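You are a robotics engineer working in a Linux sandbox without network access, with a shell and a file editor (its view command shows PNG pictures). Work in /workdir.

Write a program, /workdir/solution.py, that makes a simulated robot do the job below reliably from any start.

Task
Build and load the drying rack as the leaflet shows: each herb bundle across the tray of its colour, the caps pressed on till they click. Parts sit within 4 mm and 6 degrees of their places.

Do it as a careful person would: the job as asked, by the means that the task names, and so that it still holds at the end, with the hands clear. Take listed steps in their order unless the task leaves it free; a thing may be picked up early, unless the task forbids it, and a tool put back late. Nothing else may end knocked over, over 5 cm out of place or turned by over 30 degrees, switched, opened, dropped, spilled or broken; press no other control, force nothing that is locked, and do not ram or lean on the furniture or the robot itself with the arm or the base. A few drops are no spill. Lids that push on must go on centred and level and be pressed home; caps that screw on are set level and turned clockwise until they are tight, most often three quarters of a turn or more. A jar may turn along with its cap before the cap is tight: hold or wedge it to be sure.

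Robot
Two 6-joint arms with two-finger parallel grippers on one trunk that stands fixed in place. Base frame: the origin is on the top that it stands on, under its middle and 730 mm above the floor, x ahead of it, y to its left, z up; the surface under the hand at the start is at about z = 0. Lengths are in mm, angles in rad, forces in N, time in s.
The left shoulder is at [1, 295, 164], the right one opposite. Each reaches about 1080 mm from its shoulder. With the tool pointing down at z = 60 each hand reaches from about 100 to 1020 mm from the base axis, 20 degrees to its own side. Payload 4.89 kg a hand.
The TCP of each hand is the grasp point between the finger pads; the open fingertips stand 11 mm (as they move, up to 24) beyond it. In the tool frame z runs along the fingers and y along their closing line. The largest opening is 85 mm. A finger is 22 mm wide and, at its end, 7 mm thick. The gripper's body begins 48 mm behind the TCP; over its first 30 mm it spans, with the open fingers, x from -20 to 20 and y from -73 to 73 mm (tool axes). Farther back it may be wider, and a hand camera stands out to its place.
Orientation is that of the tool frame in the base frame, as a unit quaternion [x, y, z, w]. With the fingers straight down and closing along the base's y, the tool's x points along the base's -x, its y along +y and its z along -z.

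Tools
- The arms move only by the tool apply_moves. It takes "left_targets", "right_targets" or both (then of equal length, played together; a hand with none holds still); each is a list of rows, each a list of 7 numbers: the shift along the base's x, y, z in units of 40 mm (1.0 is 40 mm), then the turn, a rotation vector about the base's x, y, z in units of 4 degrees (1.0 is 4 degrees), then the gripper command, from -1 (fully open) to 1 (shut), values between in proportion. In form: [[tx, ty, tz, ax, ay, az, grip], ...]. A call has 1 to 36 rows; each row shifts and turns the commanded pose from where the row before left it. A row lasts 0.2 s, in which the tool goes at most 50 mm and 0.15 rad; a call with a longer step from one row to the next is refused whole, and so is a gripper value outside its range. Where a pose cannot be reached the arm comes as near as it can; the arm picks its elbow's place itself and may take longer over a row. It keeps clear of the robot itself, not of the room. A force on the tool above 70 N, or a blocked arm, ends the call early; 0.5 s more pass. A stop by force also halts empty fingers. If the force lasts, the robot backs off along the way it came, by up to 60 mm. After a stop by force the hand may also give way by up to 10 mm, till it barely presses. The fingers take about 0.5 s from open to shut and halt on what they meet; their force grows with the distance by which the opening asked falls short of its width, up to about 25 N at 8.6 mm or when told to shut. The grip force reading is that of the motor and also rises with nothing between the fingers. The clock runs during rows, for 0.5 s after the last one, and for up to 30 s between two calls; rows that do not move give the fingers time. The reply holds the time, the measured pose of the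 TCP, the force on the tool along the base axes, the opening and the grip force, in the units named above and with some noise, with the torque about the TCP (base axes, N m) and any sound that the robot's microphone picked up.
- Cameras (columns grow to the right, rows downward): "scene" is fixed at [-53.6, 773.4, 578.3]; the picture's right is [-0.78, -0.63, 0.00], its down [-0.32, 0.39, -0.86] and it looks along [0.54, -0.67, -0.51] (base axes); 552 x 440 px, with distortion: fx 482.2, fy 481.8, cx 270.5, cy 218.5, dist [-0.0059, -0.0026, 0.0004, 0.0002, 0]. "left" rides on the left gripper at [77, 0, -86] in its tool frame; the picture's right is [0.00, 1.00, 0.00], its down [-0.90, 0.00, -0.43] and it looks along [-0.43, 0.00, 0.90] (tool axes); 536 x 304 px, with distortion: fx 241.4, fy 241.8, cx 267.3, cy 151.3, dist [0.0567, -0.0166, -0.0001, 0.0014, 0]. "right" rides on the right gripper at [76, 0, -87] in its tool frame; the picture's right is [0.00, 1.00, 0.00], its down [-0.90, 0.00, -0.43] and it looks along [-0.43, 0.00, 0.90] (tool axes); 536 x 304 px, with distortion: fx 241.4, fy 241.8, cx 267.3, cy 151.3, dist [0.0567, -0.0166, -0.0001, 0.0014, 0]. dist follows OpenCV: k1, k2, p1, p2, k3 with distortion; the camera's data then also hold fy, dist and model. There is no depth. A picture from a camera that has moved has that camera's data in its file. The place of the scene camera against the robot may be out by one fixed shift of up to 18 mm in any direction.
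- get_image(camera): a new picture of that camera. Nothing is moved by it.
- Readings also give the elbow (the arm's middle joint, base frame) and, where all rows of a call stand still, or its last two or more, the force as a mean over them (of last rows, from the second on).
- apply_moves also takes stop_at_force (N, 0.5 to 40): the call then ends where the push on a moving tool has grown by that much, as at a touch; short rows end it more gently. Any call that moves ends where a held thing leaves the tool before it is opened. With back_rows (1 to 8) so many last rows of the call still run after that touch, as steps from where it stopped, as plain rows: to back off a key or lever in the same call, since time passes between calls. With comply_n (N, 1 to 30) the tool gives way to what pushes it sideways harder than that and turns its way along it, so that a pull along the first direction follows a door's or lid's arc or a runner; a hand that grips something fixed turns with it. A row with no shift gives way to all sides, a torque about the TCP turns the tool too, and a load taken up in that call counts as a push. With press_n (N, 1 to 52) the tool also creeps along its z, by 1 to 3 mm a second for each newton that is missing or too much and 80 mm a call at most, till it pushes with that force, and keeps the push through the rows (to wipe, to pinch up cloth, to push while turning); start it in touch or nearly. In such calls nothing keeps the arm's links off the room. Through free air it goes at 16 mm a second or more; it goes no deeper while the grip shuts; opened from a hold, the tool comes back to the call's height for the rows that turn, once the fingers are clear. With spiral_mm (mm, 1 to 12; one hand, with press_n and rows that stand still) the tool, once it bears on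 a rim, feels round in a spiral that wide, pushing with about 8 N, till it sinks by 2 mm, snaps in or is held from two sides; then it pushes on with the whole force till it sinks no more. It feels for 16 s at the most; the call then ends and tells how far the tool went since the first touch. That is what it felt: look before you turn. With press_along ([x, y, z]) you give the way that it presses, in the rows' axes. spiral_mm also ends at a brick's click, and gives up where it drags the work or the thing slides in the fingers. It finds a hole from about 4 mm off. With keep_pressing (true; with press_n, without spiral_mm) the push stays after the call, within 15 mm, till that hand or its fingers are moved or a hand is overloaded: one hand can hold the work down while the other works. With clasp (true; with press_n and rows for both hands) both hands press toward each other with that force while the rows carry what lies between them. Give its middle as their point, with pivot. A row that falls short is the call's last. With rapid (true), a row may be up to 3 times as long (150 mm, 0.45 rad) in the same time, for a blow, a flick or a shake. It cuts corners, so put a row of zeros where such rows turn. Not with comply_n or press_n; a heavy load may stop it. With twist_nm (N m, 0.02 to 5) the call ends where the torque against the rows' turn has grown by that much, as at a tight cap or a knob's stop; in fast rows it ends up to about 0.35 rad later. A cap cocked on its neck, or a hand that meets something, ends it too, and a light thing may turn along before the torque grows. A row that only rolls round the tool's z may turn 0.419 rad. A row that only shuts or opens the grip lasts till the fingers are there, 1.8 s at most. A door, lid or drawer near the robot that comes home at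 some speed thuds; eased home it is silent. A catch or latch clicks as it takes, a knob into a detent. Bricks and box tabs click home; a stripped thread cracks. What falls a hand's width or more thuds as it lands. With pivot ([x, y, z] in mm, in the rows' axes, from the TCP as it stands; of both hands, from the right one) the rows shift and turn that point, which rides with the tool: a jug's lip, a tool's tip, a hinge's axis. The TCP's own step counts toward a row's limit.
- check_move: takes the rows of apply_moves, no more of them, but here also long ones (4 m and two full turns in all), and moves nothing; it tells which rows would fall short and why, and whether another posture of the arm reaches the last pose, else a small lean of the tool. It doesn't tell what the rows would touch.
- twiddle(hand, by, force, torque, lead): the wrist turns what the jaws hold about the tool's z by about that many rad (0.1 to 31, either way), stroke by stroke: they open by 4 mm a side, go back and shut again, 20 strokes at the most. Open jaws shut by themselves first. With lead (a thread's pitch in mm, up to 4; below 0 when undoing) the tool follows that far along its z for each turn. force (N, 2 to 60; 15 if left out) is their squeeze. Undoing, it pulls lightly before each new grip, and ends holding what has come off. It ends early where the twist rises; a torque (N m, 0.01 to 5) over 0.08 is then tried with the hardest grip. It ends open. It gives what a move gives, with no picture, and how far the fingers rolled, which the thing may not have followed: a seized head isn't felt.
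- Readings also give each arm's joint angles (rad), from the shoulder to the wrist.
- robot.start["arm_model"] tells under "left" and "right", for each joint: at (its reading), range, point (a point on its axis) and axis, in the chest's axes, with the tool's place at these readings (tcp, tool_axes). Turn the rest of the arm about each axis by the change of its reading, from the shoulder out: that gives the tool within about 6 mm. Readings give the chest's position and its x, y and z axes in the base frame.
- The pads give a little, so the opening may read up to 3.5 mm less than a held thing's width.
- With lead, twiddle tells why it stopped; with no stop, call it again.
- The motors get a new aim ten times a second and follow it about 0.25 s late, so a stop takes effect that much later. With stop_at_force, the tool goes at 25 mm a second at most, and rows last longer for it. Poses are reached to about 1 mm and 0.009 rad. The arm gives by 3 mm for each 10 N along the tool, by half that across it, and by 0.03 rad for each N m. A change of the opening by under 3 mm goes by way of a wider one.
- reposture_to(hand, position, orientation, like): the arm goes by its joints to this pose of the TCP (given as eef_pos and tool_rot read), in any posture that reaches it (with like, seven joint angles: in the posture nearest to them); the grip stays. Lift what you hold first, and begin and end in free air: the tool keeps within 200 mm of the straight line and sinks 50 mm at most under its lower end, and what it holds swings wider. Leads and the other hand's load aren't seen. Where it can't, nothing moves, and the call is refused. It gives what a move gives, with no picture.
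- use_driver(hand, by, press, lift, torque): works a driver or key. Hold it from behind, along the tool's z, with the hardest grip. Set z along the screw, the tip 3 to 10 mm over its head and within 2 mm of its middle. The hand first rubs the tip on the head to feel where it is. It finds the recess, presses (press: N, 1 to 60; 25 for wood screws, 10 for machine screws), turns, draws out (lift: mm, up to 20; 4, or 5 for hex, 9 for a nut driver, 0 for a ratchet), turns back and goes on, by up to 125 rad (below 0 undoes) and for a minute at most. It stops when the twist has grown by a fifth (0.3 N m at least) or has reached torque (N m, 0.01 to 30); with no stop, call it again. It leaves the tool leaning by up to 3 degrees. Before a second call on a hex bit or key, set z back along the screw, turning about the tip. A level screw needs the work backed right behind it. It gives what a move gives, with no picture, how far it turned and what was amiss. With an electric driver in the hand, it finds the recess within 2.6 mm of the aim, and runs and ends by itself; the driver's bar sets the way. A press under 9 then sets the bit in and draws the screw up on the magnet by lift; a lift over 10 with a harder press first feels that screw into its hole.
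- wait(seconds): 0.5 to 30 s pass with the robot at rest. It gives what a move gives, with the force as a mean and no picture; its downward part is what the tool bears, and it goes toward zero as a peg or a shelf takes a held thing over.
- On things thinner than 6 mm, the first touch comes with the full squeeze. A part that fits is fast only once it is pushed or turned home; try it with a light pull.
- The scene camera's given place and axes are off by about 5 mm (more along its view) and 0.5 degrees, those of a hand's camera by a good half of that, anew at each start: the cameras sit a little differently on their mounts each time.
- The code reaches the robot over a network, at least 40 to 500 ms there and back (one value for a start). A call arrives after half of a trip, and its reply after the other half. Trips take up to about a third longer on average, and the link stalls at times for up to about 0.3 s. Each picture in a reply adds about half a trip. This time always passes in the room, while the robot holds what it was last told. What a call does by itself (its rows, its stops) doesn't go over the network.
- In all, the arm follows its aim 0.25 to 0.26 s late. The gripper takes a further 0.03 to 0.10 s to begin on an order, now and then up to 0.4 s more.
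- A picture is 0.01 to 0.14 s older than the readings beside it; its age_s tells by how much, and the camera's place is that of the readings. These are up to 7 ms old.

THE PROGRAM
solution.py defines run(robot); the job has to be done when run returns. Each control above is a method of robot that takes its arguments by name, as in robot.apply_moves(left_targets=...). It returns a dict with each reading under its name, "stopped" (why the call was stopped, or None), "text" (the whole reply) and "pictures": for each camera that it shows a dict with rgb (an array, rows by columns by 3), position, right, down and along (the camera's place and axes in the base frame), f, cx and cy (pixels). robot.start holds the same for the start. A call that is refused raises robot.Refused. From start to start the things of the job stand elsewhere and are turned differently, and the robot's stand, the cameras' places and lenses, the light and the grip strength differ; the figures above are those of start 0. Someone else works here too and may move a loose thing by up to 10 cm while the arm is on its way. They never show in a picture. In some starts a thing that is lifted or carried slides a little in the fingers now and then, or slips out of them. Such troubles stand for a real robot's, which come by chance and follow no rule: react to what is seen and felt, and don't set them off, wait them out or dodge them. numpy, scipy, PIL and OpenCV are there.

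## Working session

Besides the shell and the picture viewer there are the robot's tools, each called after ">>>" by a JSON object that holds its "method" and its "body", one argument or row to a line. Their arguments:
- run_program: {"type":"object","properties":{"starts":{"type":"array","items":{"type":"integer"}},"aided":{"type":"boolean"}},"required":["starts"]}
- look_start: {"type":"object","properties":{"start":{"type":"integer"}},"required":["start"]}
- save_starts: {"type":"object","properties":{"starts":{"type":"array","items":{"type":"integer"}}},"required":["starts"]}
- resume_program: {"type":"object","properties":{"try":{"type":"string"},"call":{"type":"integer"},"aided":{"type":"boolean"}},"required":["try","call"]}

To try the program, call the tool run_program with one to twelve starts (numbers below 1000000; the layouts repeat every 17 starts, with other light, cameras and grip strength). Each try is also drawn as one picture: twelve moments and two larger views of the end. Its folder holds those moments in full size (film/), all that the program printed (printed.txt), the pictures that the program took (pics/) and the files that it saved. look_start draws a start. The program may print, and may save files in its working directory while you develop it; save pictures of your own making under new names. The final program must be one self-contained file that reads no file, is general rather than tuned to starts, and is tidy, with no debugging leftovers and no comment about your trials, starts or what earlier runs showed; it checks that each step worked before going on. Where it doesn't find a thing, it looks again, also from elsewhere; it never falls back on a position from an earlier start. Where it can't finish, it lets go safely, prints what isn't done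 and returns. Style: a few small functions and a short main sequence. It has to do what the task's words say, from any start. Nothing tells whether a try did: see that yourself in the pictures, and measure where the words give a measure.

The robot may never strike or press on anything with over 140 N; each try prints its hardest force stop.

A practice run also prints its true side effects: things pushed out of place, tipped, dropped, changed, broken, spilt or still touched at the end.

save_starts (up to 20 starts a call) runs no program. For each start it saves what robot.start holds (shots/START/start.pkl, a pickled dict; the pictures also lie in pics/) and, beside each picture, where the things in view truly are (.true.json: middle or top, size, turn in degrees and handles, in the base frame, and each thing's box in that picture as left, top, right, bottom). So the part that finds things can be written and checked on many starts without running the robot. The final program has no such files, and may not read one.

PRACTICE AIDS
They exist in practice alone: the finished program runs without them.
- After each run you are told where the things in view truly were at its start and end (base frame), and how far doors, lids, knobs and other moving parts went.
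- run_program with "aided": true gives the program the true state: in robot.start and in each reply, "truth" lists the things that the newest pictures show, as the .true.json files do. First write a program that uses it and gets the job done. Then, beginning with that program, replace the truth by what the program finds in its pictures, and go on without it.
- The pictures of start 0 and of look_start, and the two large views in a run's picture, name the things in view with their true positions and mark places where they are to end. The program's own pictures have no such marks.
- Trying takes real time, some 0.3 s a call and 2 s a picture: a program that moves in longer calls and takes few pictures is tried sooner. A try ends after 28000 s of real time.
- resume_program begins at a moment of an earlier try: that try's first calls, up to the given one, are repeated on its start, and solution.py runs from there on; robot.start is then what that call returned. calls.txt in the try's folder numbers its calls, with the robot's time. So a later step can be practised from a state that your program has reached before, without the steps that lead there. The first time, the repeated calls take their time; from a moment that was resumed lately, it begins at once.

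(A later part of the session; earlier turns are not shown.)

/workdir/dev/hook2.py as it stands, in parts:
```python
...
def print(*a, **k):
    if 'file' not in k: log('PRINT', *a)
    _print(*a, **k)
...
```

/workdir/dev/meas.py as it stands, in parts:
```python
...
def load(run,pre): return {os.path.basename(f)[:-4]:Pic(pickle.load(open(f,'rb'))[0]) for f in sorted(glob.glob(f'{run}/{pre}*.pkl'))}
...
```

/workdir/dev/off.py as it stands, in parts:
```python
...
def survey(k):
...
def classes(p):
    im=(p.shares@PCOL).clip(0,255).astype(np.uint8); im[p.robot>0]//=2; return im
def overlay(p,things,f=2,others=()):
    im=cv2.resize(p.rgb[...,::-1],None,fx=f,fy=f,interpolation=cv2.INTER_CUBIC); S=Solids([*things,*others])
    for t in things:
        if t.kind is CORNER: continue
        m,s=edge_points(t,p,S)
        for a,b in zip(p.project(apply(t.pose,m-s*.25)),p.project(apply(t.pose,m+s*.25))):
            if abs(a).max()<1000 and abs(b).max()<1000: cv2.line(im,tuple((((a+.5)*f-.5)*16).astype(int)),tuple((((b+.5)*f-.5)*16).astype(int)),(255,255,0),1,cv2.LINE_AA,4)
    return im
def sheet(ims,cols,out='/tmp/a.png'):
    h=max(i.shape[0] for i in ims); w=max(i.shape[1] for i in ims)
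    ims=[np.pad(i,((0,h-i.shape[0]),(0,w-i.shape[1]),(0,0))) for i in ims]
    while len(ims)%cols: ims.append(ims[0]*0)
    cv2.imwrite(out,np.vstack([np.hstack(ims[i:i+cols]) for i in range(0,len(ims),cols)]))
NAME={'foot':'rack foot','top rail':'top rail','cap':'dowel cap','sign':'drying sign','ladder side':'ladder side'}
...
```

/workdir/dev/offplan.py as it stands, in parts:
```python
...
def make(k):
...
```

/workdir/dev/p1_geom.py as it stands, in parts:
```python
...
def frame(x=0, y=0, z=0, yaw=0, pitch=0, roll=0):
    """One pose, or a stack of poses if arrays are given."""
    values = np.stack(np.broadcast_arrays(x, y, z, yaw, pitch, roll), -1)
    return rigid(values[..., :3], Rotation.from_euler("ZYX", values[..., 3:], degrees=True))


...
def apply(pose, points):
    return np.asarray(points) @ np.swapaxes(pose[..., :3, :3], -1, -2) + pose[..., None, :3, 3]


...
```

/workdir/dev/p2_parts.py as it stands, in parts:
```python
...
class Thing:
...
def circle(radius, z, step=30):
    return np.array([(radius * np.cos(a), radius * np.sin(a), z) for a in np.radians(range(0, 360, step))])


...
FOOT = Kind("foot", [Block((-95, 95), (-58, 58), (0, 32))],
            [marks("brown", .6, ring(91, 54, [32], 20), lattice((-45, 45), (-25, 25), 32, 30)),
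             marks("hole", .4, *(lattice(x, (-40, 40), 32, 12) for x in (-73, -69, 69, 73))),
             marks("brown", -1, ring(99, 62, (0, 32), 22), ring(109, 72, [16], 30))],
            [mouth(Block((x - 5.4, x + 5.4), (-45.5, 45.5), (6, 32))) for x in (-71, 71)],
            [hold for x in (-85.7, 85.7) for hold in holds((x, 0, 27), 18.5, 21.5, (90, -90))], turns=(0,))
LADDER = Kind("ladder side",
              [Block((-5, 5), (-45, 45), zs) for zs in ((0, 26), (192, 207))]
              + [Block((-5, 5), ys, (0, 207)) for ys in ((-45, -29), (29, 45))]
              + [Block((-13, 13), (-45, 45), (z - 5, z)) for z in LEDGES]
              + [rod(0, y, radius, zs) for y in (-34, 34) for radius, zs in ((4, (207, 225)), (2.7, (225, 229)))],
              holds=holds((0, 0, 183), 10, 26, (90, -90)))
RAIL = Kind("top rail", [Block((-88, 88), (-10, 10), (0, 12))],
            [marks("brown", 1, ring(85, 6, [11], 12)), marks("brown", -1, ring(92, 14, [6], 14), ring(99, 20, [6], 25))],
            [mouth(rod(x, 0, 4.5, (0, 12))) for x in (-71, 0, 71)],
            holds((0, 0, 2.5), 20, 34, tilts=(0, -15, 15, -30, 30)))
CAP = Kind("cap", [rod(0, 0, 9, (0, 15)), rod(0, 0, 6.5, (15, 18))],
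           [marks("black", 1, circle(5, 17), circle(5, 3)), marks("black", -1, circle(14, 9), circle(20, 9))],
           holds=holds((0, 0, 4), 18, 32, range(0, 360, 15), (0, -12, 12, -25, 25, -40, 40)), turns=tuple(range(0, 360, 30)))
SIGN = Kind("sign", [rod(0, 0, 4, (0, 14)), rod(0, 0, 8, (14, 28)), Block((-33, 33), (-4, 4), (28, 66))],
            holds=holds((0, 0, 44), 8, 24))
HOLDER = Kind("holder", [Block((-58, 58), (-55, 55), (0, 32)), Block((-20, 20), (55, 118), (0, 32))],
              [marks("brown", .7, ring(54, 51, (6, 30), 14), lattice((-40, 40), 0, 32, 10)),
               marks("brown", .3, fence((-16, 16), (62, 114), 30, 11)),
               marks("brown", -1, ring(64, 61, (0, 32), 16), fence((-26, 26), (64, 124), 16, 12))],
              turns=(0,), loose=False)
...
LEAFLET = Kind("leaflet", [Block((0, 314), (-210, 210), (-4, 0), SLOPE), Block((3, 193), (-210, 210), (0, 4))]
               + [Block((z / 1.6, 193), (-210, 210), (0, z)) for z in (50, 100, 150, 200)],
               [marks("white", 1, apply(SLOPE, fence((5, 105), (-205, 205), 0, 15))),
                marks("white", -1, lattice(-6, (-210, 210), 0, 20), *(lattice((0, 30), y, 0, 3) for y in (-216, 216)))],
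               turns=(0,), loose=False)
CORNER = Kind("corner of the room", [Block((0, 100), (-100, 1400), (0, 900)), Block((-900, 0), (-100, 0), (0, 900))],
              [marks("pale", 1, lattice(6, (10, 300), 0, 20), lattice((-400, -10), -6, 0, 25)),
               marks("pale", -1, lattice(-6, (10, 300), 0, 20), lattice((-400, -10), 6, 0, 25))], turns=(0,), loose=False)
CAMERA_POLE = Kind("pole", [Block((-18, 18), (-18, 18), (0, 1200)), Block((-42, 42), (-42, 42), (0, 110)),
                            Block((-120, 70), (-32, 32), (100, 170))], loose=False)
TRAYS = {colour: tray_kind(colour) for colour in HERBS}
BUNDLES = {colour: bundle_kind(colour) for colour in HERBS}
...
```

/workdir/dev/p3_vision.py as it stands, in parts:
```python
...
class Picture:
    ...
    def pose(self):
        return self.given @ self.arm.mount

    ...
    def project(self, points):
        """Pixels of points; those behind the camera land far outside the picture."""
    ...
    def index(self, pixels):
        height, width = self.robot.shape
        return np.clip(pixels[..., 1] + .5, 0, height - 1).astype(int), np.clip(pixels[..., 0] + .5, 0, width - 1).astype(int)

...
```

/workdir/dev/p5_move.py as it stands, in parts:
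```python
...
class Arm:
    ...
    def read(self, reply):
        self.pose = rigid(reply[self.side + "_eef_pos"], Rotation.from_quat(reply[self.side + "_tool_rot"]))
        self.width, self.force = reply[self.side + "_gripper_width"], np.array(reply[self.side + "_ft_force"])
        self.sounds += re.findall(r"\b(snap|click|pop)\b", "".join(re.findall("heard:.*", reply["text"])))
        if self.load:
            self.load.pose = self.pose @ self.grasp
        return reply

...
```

View /tmp/a.png

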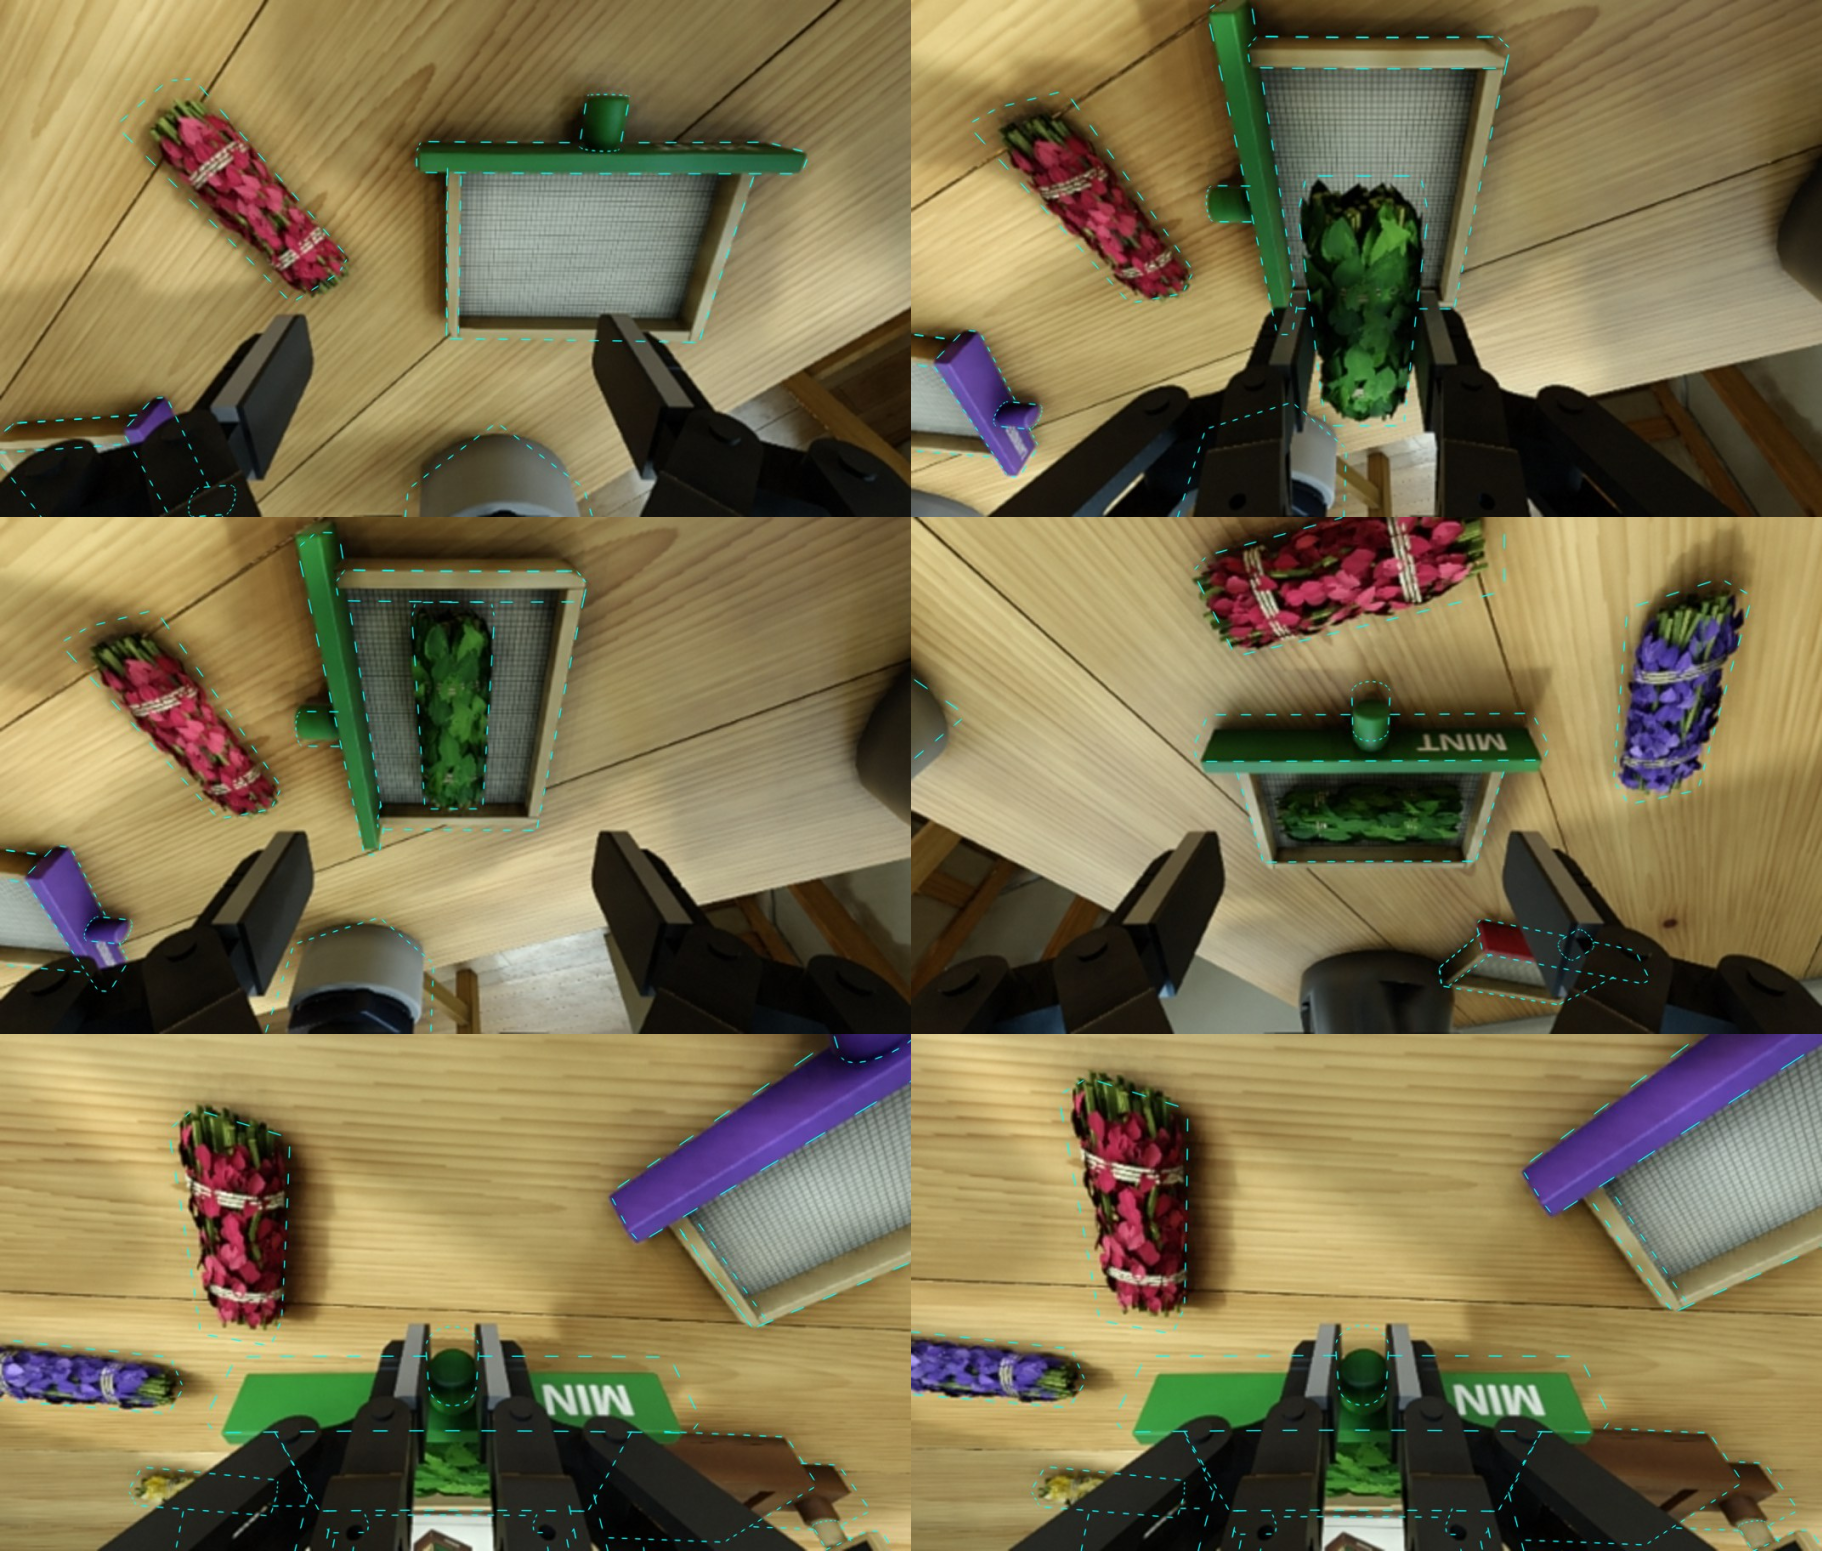

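```bash
cd /workdir/dev; cat lay.py off.py t_detect.py det.sh; ls /workdir/runs/007_start0 /workdir/runs/007_start0/pics | head -50; head -c 600 /workdir/runs/007_start0/printed.txt
```

```text
import json,glob,pickle,numpy as np,cv2
def truth(k):
    T=[]
    def add(ts):
        for t in ts:
            if not any(t['name']==u['name'] and np.hypot(*(np.array(t['centre'])-u['centre'])[:2])<8 for u in T): T.append(t)
    for f in sorted(glob.glob(f'/workdir/shots/{k%17}/pics/*.true.json')): add(json.load(open(f))['things'])
    for f in sorted(glob.glob(f'/workdir/runs/00[78]_start{k%17}/?s?.pkl')):
        t=pickle.load(open(f,'rb'))[3]
        if t: add(t)
    return T
COL={'green':(0,160,0),'mint':(0,160,0),'yellow':(0,200,220),'chamomile':(0,200,220),'red':(0,0,220),'rose':(0,0,220),'purple':(200,0,140),'lavender':(200,0,140),'rack':(30,60,110),'ladder':(120,170,200),'top':(30,60,110),'dowel':(0,0,0),'drying':(90,90,90)}
def draw(T,s=.42,title=''):
    im=np.full((int(800*s),int(1300*s),3),255,np.uint8)
    P=lambda x,y:(int((600-y)*s),int((750-x)*s))
    for y in (420,-420): cv2.circle(im,P(60,y),int(75*s),(150,150,150),-1); cv2.circle(im,P(60,y),int(255*s),(200,200,200),1)
    cv2.circle(im,P(0,0),int(45*s),(150,150,150),-1)
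    for t in T:
        c=np.array(t['centre'][:2]);a=np.radians(t['yaw']);u=np.array([np.cos(a),np.sin(a)]);v=np.array([-u[1],u[0]]);w,d=t['size'][0]/2,t['size'][1]/2
        col=COL[t['name'].split()[0]]
        cv2.polylines(im,[np.array([P(*(c+u*i*w+v*j*d)) for i,j in((1,1),(1,-1),(-1,-1),(-1,1))])],True,col,2 if 'bundle' in t['name'] else 1)
        if 'tray' in t['name'] or 'foot' in t['name']: cv2.circle(im,P(*(c-v*d)),4,col,-1)
    cv2.putText(im,title,(5,20),0,.6,0,2); im[-1]=0; im[:,-1]=0
    return im
if __name__=='__main__':
    ims=[draw(truth(k),title=f'{k} n={len(truth(k))}') for k in range(17)]; ims.append(ims[0]*0)
    cv2.imwrite('/tmp/a.png',np.vstack([np.hstack(ims[i:i+3]) for i in range(0,18,3)]))
import pickle,glob,sys,time,types
sys.path.insert(0,'/workdir/dev')
for f in ('p1_geom','p2_parts','p3_vision','p4_body'): exec(open(f'/workdir/dev/{f}.py').read())
from lay import truth
def survey(k):
    run=glob.glob(f'/workdir/runs/00[78]_start{k}')[0]; out=[]
    for h,sg in(('r',-1),('l',1)):
        arm=types.SimpleNamespace(mount=np.eye(4),table_tone=None,side=h)
        for i in range(4):
            d,p,R,_,_=pickle.load(open(f'{run}/{h}s{i}.pkl','rb')); arm.pose=rigid(p,Rotation.from_matrix(R))
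            balls=np.vstack([posture(sg,arm.pose,85)[1],posture(-sg,frame(430,-sg*430,360)@DOWN,85)[1]])
            out.append(Picture(d,arm,balls))
    return out
PCOL=np.array([(120,170,210),(80,120,150),(190,230,250),(65,25,5),(30,60,110),(-30,-60,-110),(90,90,90),(0,170,0),(0,230,255),(0,0,230),(200,0,140)])
def classes(p):
    im=(p.shares@PCOL).clip(0,255).astype(np.uint8); im[p.robot>0]//=2; return im
def overlay(p,things,f=2,others=()):
    im=cv2.resize(p.rgb[...,::-1],None,fx=f,fy=f,interpolation=cv2.INTER_CUBIC); S=Solids([*things,*others])
    for t in things:
        if t.kind is CORNER: continue
        m,s=edge_points(t,p,S)
        for a,b in zip(p.project(apply(t.pose,m-s*.25)),p.project(apply(t.pose,m+s*.25))):
            if abs(a).max()<1000 and abs(b).max()<1000: cv2.line(im,tuple((((a+.5)*f-.5)*16).astype(int)),tuple((((b+.5)*f-.5)*16).astype(int)),(255,255,0),1,cv2.LINE_AA,4)
    return im
def sheet(ims,cols,out='/tmp/a.png'):
    h=max(i.shape[0] for i in ims); w=max(i.shape[1] for i in ims)
    ims=[np.pad(i,((0,h-i.shape[0]),(0,w-i.shape[1]),(0,0))) for i in ims]
    while len(ims)%cols: ims.append(ims[0]*0)
    cv2.imwrite(out,np.vstack([np.hstack(ims[i:i+cols]) for i in range(0,len(ims),cols)]))
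NAME={'foot':'rack foot','top rail':'top rail','cap':'dowel cap','sign':'drying sign','ladder side':'ladder side'}
def err(t,T):
    n=NAME.get(t.kind.name,t.kind.name.replace(' tray',' drying tray'))
    if t.kind is HOLDER: return np.r_[t.pose[:2,3]-(438,T[1]['centre'][1]-32),heading(t.pose)]
    if t.kind is LEAFLET: return np.r_[t.pose[:2,3]-(535.5,T[1]['centre'][1]-232),heading(t.pose)]
    if t.kind is CORNER: return np.r_[t.pose[:2,3]-(745,T[1]['centre'][1]-832),heading(t.pose)]
    c=[u for u in T if u['name']==n]
    if not c: return None
    u=min(c,key=lambda u:norm(t.pose[:2,3]-u['centre'][:2])); per=360 if 'tray' in n else 180
    e=np.r_[t.pose[:2,3]-u['centre'][:2],0 if t.kind is CAP else (heading(t.pose)-u['yaw']+per/2)%per-per/2]
    return None if t.kind is CAP and len(c)<4 and norm(e)>15 else e
exec(open('/workdir/dev/off.py').read())
import collections
ks=[int(a) for a in sys.argv[1:]]
for k in ks:
    t0=time.time(); P=survey(k); T=truth(k); out=[]
    for ps in (P[:4],P[4:]): ps[0].arm.mount=calibrate(ps); m=ps[0].arm.mount; (str(np.r_[m[:3,3],Rotation.from_matrix(m[:3,:3]).as_rotvec(degrees=True)].round(1)))
    things=[Thing(CAMERA_POLE,np.eye(4))]
    for kind in [CORNER,LEAFLET,*TRAYS.values(),*BUNDLES.values(),FOOT,RAIL,RAIL,HOLDER,*[CAP]*5]:
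        E=Evidence(P,things)
        if kind is CORNER: g=lattice((650,850),(-850,-450),0,6); pose=E.climb(kind,frame(g[:,0],g[:,1]),(4,2,1),turn=.1)
        elif kind is LEAFLET: c=things[1].pose[:2,3]; g=lattice((c[0]-330,c[0]-150),(c[1]+250,c[1]+950),0,8); pose=E.climb(kind,frame(g[:,0],g[:,1],0,RANDOM.uniform(-10,10,len(g))),(12,7,4,2,1),turn=.3)
        else: pose=E.search(kind,(40,c[0]-8),(c[1]+8,c[1]+1192))
        if pose is None: out.append(kind.name+' NONE'); continue
        (sc,),(seen,)=E.score(kind,pose[None]); t=Thing(kind,pose); e0=err(t,T); q=0
        if kind not in (LEAFLET,CORNER) and 'bundle' not in kind.name: q=fit(t,P,things,reaches=(4,3,2,1.5))
        e=err(t,T); things.append(t)
        if kind in (CAP,LEAFLET,CORNER) or norm(e)>5 or sc<.6: out.append(f"{kind.name[:3]} {sc*10:.0f}/{q*10:.0f}"+('?' if e is None else f"({norm(e0[:2]):.0f}>{norm(e[:2]):.0f},{abs(e[2]):.0f})"))
        if kind is HOLDER: things+=[Thing(LADDER,t.pose@s) for s in LADDERS_STORED]+[Thing(SIGN,t.pose@SIGN_STORED)]
    pickle.dump([(t.kind.name,t.pose) for t in things],open(f'/tmp/det{k}.pkl','wb'))
    crops=[]
    for t in things[-5:]:
        p=min(P,key=lambda p:norm(p.pose[:2,3]-t.pose[:2,3])+1e3*(p.cover(things[:-5])[p.index(p.project(t.pose[:3,3]+(0,0,9)))]>0)); u=p.project(t.pose[:3,3]+(0,0,9))
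        crops+=[cv2.resize(cv2.getRectSubPix(np.ascontiguousarray(im),(36,36),tuple(map(float,u))),None,fx=3,fy=3) for im in(p.rgb[...,::-1],classes(p))]
    cv2.imwrite(f'/tmp/caps{k}.png',np.hstack(crops))
    print(k,f'{time.time()-t0:.0f}s',' '.join(out),flush=True)
(python3 t_detect.py 0 1 2 3 4 5 6 7 8 > /tmp/o1 2>&1 & python3 t_detect.py 9 10 11 12 13 14 15 16 > /tmp/o2 2>&1; wait); cat /tmp/o1 /tmp/o2
/workdir/runs/007_start0:
calls.txt
chk.pkl
film
film.png
ls0.pkl
ls1.pkl
ls2.pkl
ls3.pkl
pics
printed.txt
rs0.pkl
rs1.pkl
rs2.pkl
rs3.pkl
solution.py

/workdir/runs/007_start0/pics:
000_left.json
000_left.png
000_right.json
000_right.png
000_scene.json
000_scene.png
006_right.json
006_right.png
008_right.json
008_right.png
011_right.json
011_right.png
013_right.json
013_right.png
018_left.json
018_left.png
021_left.json
021_left.png
024_left.json
024_left.png
026_left.json
026_left.png
left go [559.6  37.8 360. ] -> [560.2  37.  360.5] aerr [0.  0.1 0. ] [0.438 0.297 0.    1.192 1.491 1.571 0.438] [-0.2 -0.7 -0.5] []
right go [ 604.2 -444.6  360. ] -> [ 603.7 -445.4  360.4] aerr [0.  0.1 0. ] [-0.295  0.084  0.     1.449  1.534  1.571 -0.295] [-0.1 -0.1 -0.5] []
left go [450 430 360] -> [448.8 429.6 361.8] aerr [ 0.1 -0.1  0. ] [-0.379 -0.3    0.     1.784  1.485  1.569 -0.379] [ 0.5 -0.3 -0.8] []
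right go [ 533.4 -400.   339.5] -> [ 533.1 -399.4  339.2] aerr [ 0.1 -0.1 -0. ] [-0.199  0.183  0.     1.34   1.094  1.656 -0.18 ] [ 0.2  0.4 -0.3] []
right go [ 385.8 -397.1  339.
```

```bash
cd /workdir/dev; bash det.sh | cut -c1-200; cat > drawdet.py <<'E'
exec(open('/workdir/dev/offplan.py').read().split('OUT=[]')[0])
COL={'green':(0,160,0),'mint':(0,160,0),'yellow':(0,200,220),'chamomile':(0,200,220),'red':(0,0,220),'rose':(0,0,220),'purple':(200,0,140),'lavender':(200,0,140),'foot':(30,60,110),'ladder':(120,170,200),'top':(30,60,110),'cap':(0,0,0)}
def draw(things,title='',s=.45):
    im=np.full((int(800*s),int(1300*s),3),255,np.uint8)
    P=lambda p:np.c_[(600-p[:,1])*s,(750-p[:,0])*s].astype(np.int32)
    for y in (420,-420): cv2.circle(im,tuple(map(int,P(np.array([[60,y]]))[0])),int(75*s),(150,150,150),-1)
    for t in things:
        col=COL.get(t.kind.name.split()[0],(130,130,130))
        for b in t.kind.blocks[:2 if t.kind is LEAFLET else 9]: cv2.polylines(im,[cv2.convexHull(P(apply(t.pose,b.points)))],True,col,2 if 'bundle' in t.kind.name else 1)
        if t.kind is FOOT: cv2.circle(im,tuple(map(int,P(apply(t.pose,[(0,-58,0)]))[0])),4,col,-1)
    cv2.putText(im,title,(5,20),0,.6,0,2); im[-1]=0; im[:,-1]=0
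    return im
if __name__=='__main__':
    ims=[draw(make(k).things,f'{k} caps {sum(t.kind is CAP for t in make(k).things)}') for k in range(17)]; ims.append(ims[0]*0)
    cv2.imwrite('/tmp/a.png',np.vstack([np.hstack(ims[i:i+3]) for i in range(0,18,3)]))
E
python3 drawdet.py
```

```text
0 15s cor 10/0(5>5,0) lea 9/0(1>1,0) cap 8/4? cap 6/4(1>1,0) cap 6/4? cap 4/1? cap 4/2?
1 12s cor 10/0(2>2,0) lea 9/0(1>1,0) cap 7/4? cap 7/4(1>1,0) cap 7/4(2>2,0) cap 6/4? cap 3/2?
2 12s cor 10/0(6>6,0) lea 9/0(80>80,0) cap 8/4(2>1,0) cap 7/5(1>1,0) cap 7/5? cap 3/1? cap 3/2?
3 12s cor 10/0(3>3,0) lea 8/0(2>2,0) cap 8/4(3>2,0) cap 8/4(3>2,0) cap 7/4(2>1,0) cap 6/4(4>2,0) cap 4/1(156>156,0)
4 11s cor 10/0(3>3,1) lea 7/0(1>1,0) ros 7/0(8>8,1) cap 9/5(1>1,0) cap 9/5(1>1,0) cap 9/5(1>0,0) cap 7/5(1>1,0) cap 2/1(403>403,0)
5 12s cor 10/0(3>3,0) lea 8/0(0>0,0) cap 8/5? cap 8/5(2>2,0) cap 8/5(3>2,0) cap 7/4(1>1,0) cap 6/1?
6 12s cor 10/0(6>6,0) lea 8/0(88>88,1) cap 8/4? cap 7/5? cap 7/4(1>1,0) cap 6/3? cap 5/5(1>0,0)
7 13s cor 10/0(4>4,1) lea 8/0(25>25,1) cap 8/5(1>1,0) cap 7/5(2>1,0) cap 7/3(482>483,0) cap 7/5(1>1,0) cap 5/2(456>457,0)
8 11s cor 10/0(3>3,0) lea 9/0(4>4,0) cap 8/4? cap 8/4(3>3,0) cap 8/4? cap 7/4(2>1,0) cap 5/4?
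9 15s cor 10/0(3>3,0) lea 7/0(95>95,3) lav 7/0(10>10,1) cap 8/5(1>1,0) cap 7/5(1>1,0) cap 7/5(0>2,0) cap 7/5? cap 4/2?
10 13s cor 10/0(7>7,0) lea 9/0(5>5,0) ros 8/0(4>4,3) cap 7/4? cap 7/4? cap 6/4(3>1,0) cap 5/4(2>2,0) cap 4/2?
11 12s cor 10/0(4>4,1) lea 8/0(61>61,4) ros 8/0(8>8,1) cap 8/4? cap 8/5(1>1,0) cap 6/5(2>1,0) cap 5/5? cap 4/1?
12 12s cor 10/0(5>5,0) lea 8/0(30>30,0) ros 7/0(5>5,1) lav 8/0(8>8,1) cap 8/5? cap 8/4(1>1,0) cap 7/4(2>1,0) cap 6/5(1>1,0) cap 3/2?
13 12s cor 10/0(4>4,0) lea 8/0(1>1,0) lav 8/0(3>3,5) cap 8/4(0>0,0) cap 7/5(1>1,0) cap 7/5? cap 7/4? cap 3/3?
14 13s cor 10/0(1>1,0) lea 9/0(3>3,0) pur 8/7(4>8,0) cap 9/4(1>1,0) cap 8/4(0>1,0) cap 8/4(1>0,0) cap 8/4(0>1,0) cap 6/2(259>257,0)
15 12s cor 10/0(4>4,0) lea 8/0(31>31,3) cap 8/4? cap 8/5(2>1,0) cap 8/5? cap 7/4(2>0,0) cap 6/1?
16 12s cor 10/0(3>3,0) lea 8/0(26>26,2) cap 9/4? cap 8/4? cap 8/5(1>1,0) cap 7/2? cap 7/4(1>1,0)
```

View /tmp/a.png

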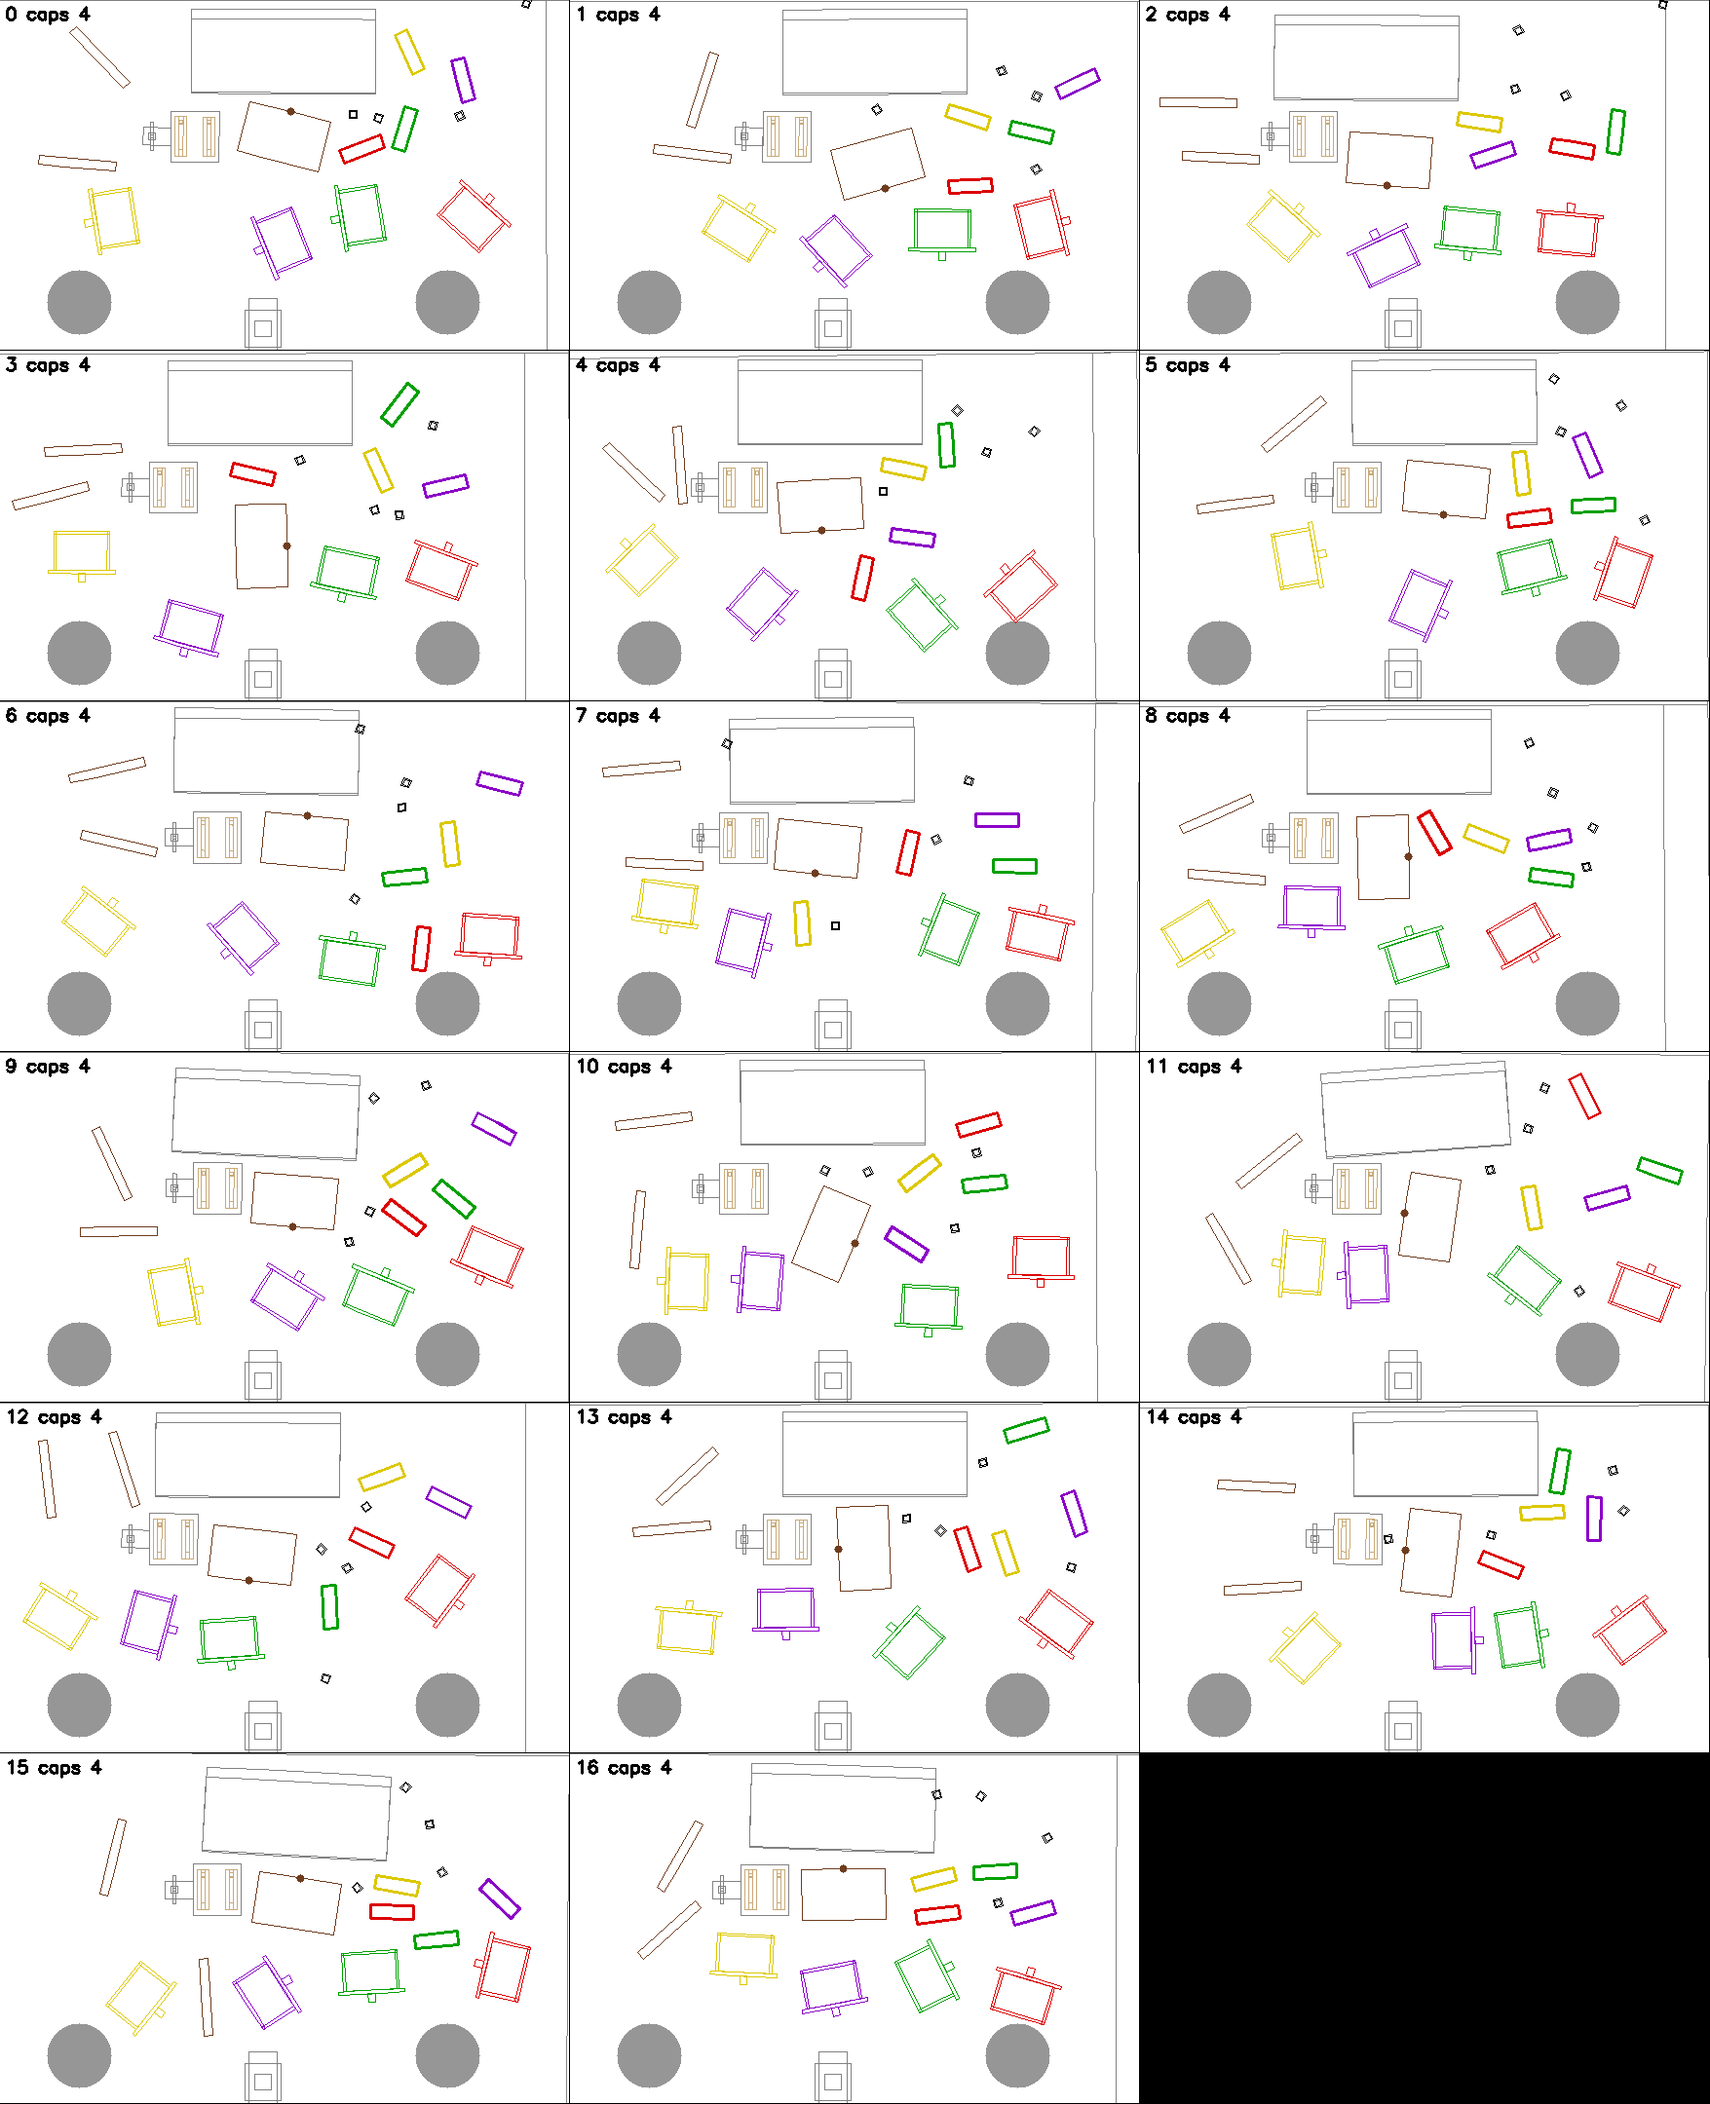

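```bash
cd /workdir/dev; cat > /tmp/t1.py <<'E'
exec(open('/workdir/dev/off.py').read())
ims=[]
for k in (6,9):
    P=survey(k); d=pickle.load(open(f'/tmp/det{k}.pkl','rb')); t=Thing(LEAFLET,d[2][1])
    for i in (0,2,6):
        p=P[i]; im=overlay(p,[t],f=1)
        for m in LEAFLET.marks: cv2.circle(im,tuple(map(int,p.project(apply(t.pose,[m[:3]]))[0])),1,(0,0,255) if m[4]<0 else (0,255,0),-1)
        ims.append(im)
    ims+=[classes(P[i]) for i in (0,2,6)]
sheet(ims,3)
E
python3 /tmp/t1.py
```

```text
(no output)
```

View /tmp/a.png

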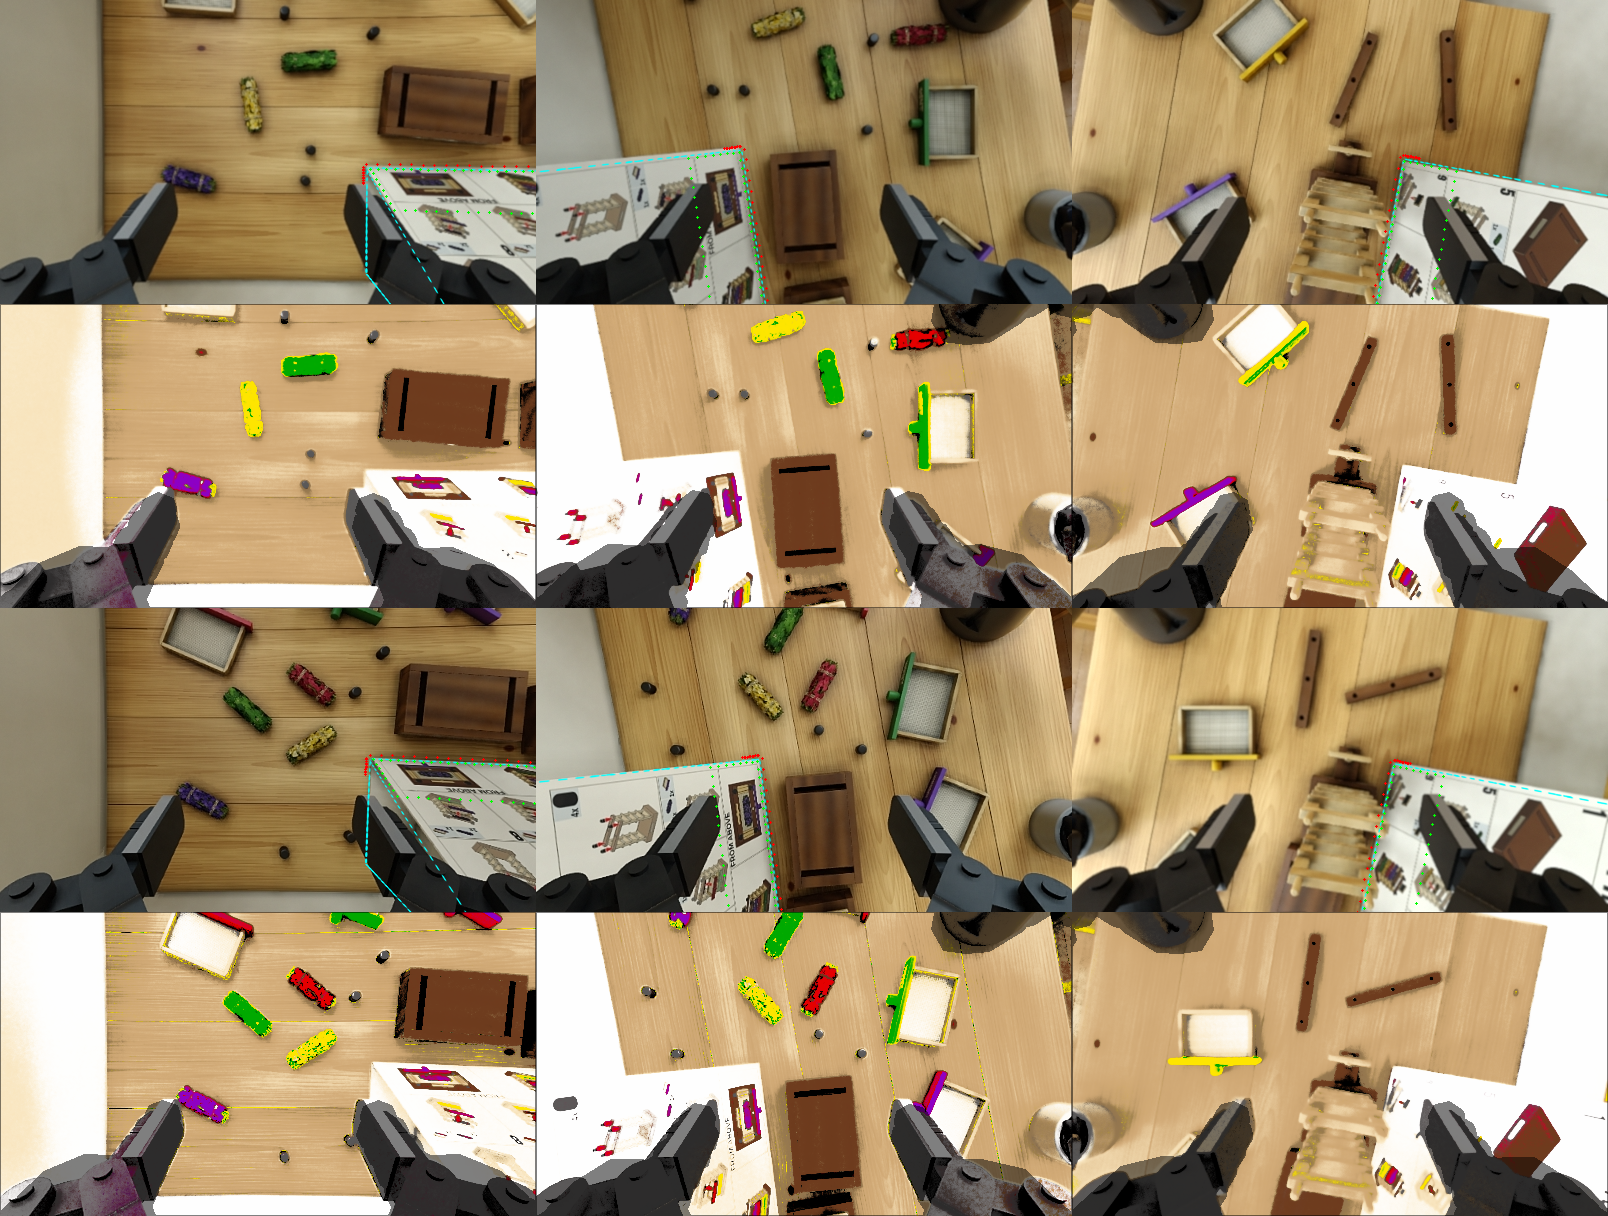

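```bash
cd /workdir/dev; cat > dumps.py <<'E'
import pickle,glob,sys,time,types
sys.path.insert(0,'/workdir/dev')
exec(open('/workdir/dev/off.py').read())
np.set_printoptions(precision=1,suppress=True,linewidth=200)
KINDS={k.name:k for k in [CAMERA_POLE,CORNER,LEAFLET,FOOT,RAIL,HOLDER,CAP,LADDER,SIGN,*TRAYS.values(),*BUNDLES.values()]}
def load(f):
    d=pickle.load(open(f,'rb')); arm=types.SimpleNamespace(mount=d['mount'],side=d['side'],pose=d['tool'])
    g=d['given']; data=dict(rgb=d['rgb'],position=g[:3,3],right=g[:3,0],down=g[:3,1],along=g[:3,2],f=d['focus'][0],fy=d['focus'][1],cx=d['centre'][0],cy=d['centre'][1],dist=d['dist'])
    class Pic(Picture):
        def relative_tones(s):
            s.robot=np.where(d['robot'],np.inf,-np.inf).astype(np.float32); return super().relative_tones()
    p=Pic(data,arm,np.zeros((0,4)))
    return p,[Thing(KINDS[n],q,b) for n,q,b in d['things'] if q is not None],d['truth']
def true_pose(kind,T,near=None):
    n=NAME.get(kind.name,kind.name.replace(' tray',' drying tray')); c=[u for u in T if u['name']==n]
    if not c: return None
    u=c[0] if near is None else min(c,key=lambda u:norm(near[:3,3]-u['centre']))
    return frame(*u['centre'],u['yaw'])@frame(0,0,-kind.extent[2].mean())
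def ortho(p,pose,z,xs=65,ys=30,s=3):
    X,Y=np.meshgrid(np.arange(-xs,xs,1/s),np.arange(ys,-ys,-1/s)); u=np.float32(p.project(apply(pose,np.c_[X.ravel(),Y.ravel(),X.ravel()*0+z]))).reshape(*X.shape,2)
    return cv2.remap(np.ascontiguousarray(p.rgb[...,::-1]),u,None,cv2.INTER_CUBIC),u
E
cat > /tmp/t1.py <<'E'
exec(open('/workdir/dev/dumps.py').read())
F=sorted(glob.glob('/workdir/runs/013*/d*.pkl')); L=[load(f) for f in F]
ims=[]
for c,k in BUNDLES.items():
    best=[]
    for f,(p,th,T) in zip(F,L):
        q=true_pose(k,T)
        if q is None: continue
        u=p.project(apply(q,k.hull))
        if (p.robot[p.index(u)]>0).mean()>.1: continue
        w=p.pose[:3,3]-q[:3,3]; best.append((norm(w)*norm(w)/w[2],p,q,f,apply(inv(q),[p.pose[:3,3]])[0]))
    best.sort(key=lambda b:b[0]); best=(best*4)[:4]
    for _,p,q,f,e in best:
        im,_=ortho(p,q,9); cv2.rectangle(im,(48,90-48),(390-48,90+48),(255,255,0),1); cv2.putText(im,f.split('/')[-1][:4]+str(e.round()),(2,12),0,.45,(0,0,0),1); ims.append(im)
print([u for u in L[0][2]+L[19][2] if 'bundle' in u['name']][:1])
sheet(ims,4)
E
python3 /tmp/t1.py; ls /workdir/pics | head -30
```

```text
[{'name': 'mint bundle', 'centre': [537.0, -257.0, 9.0], 'size': [100.0, 32.0, 18.0], 'yaw': -176.0, 'tilt': 0, 'foot_top_z': [0.0, 18.0]}]
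```

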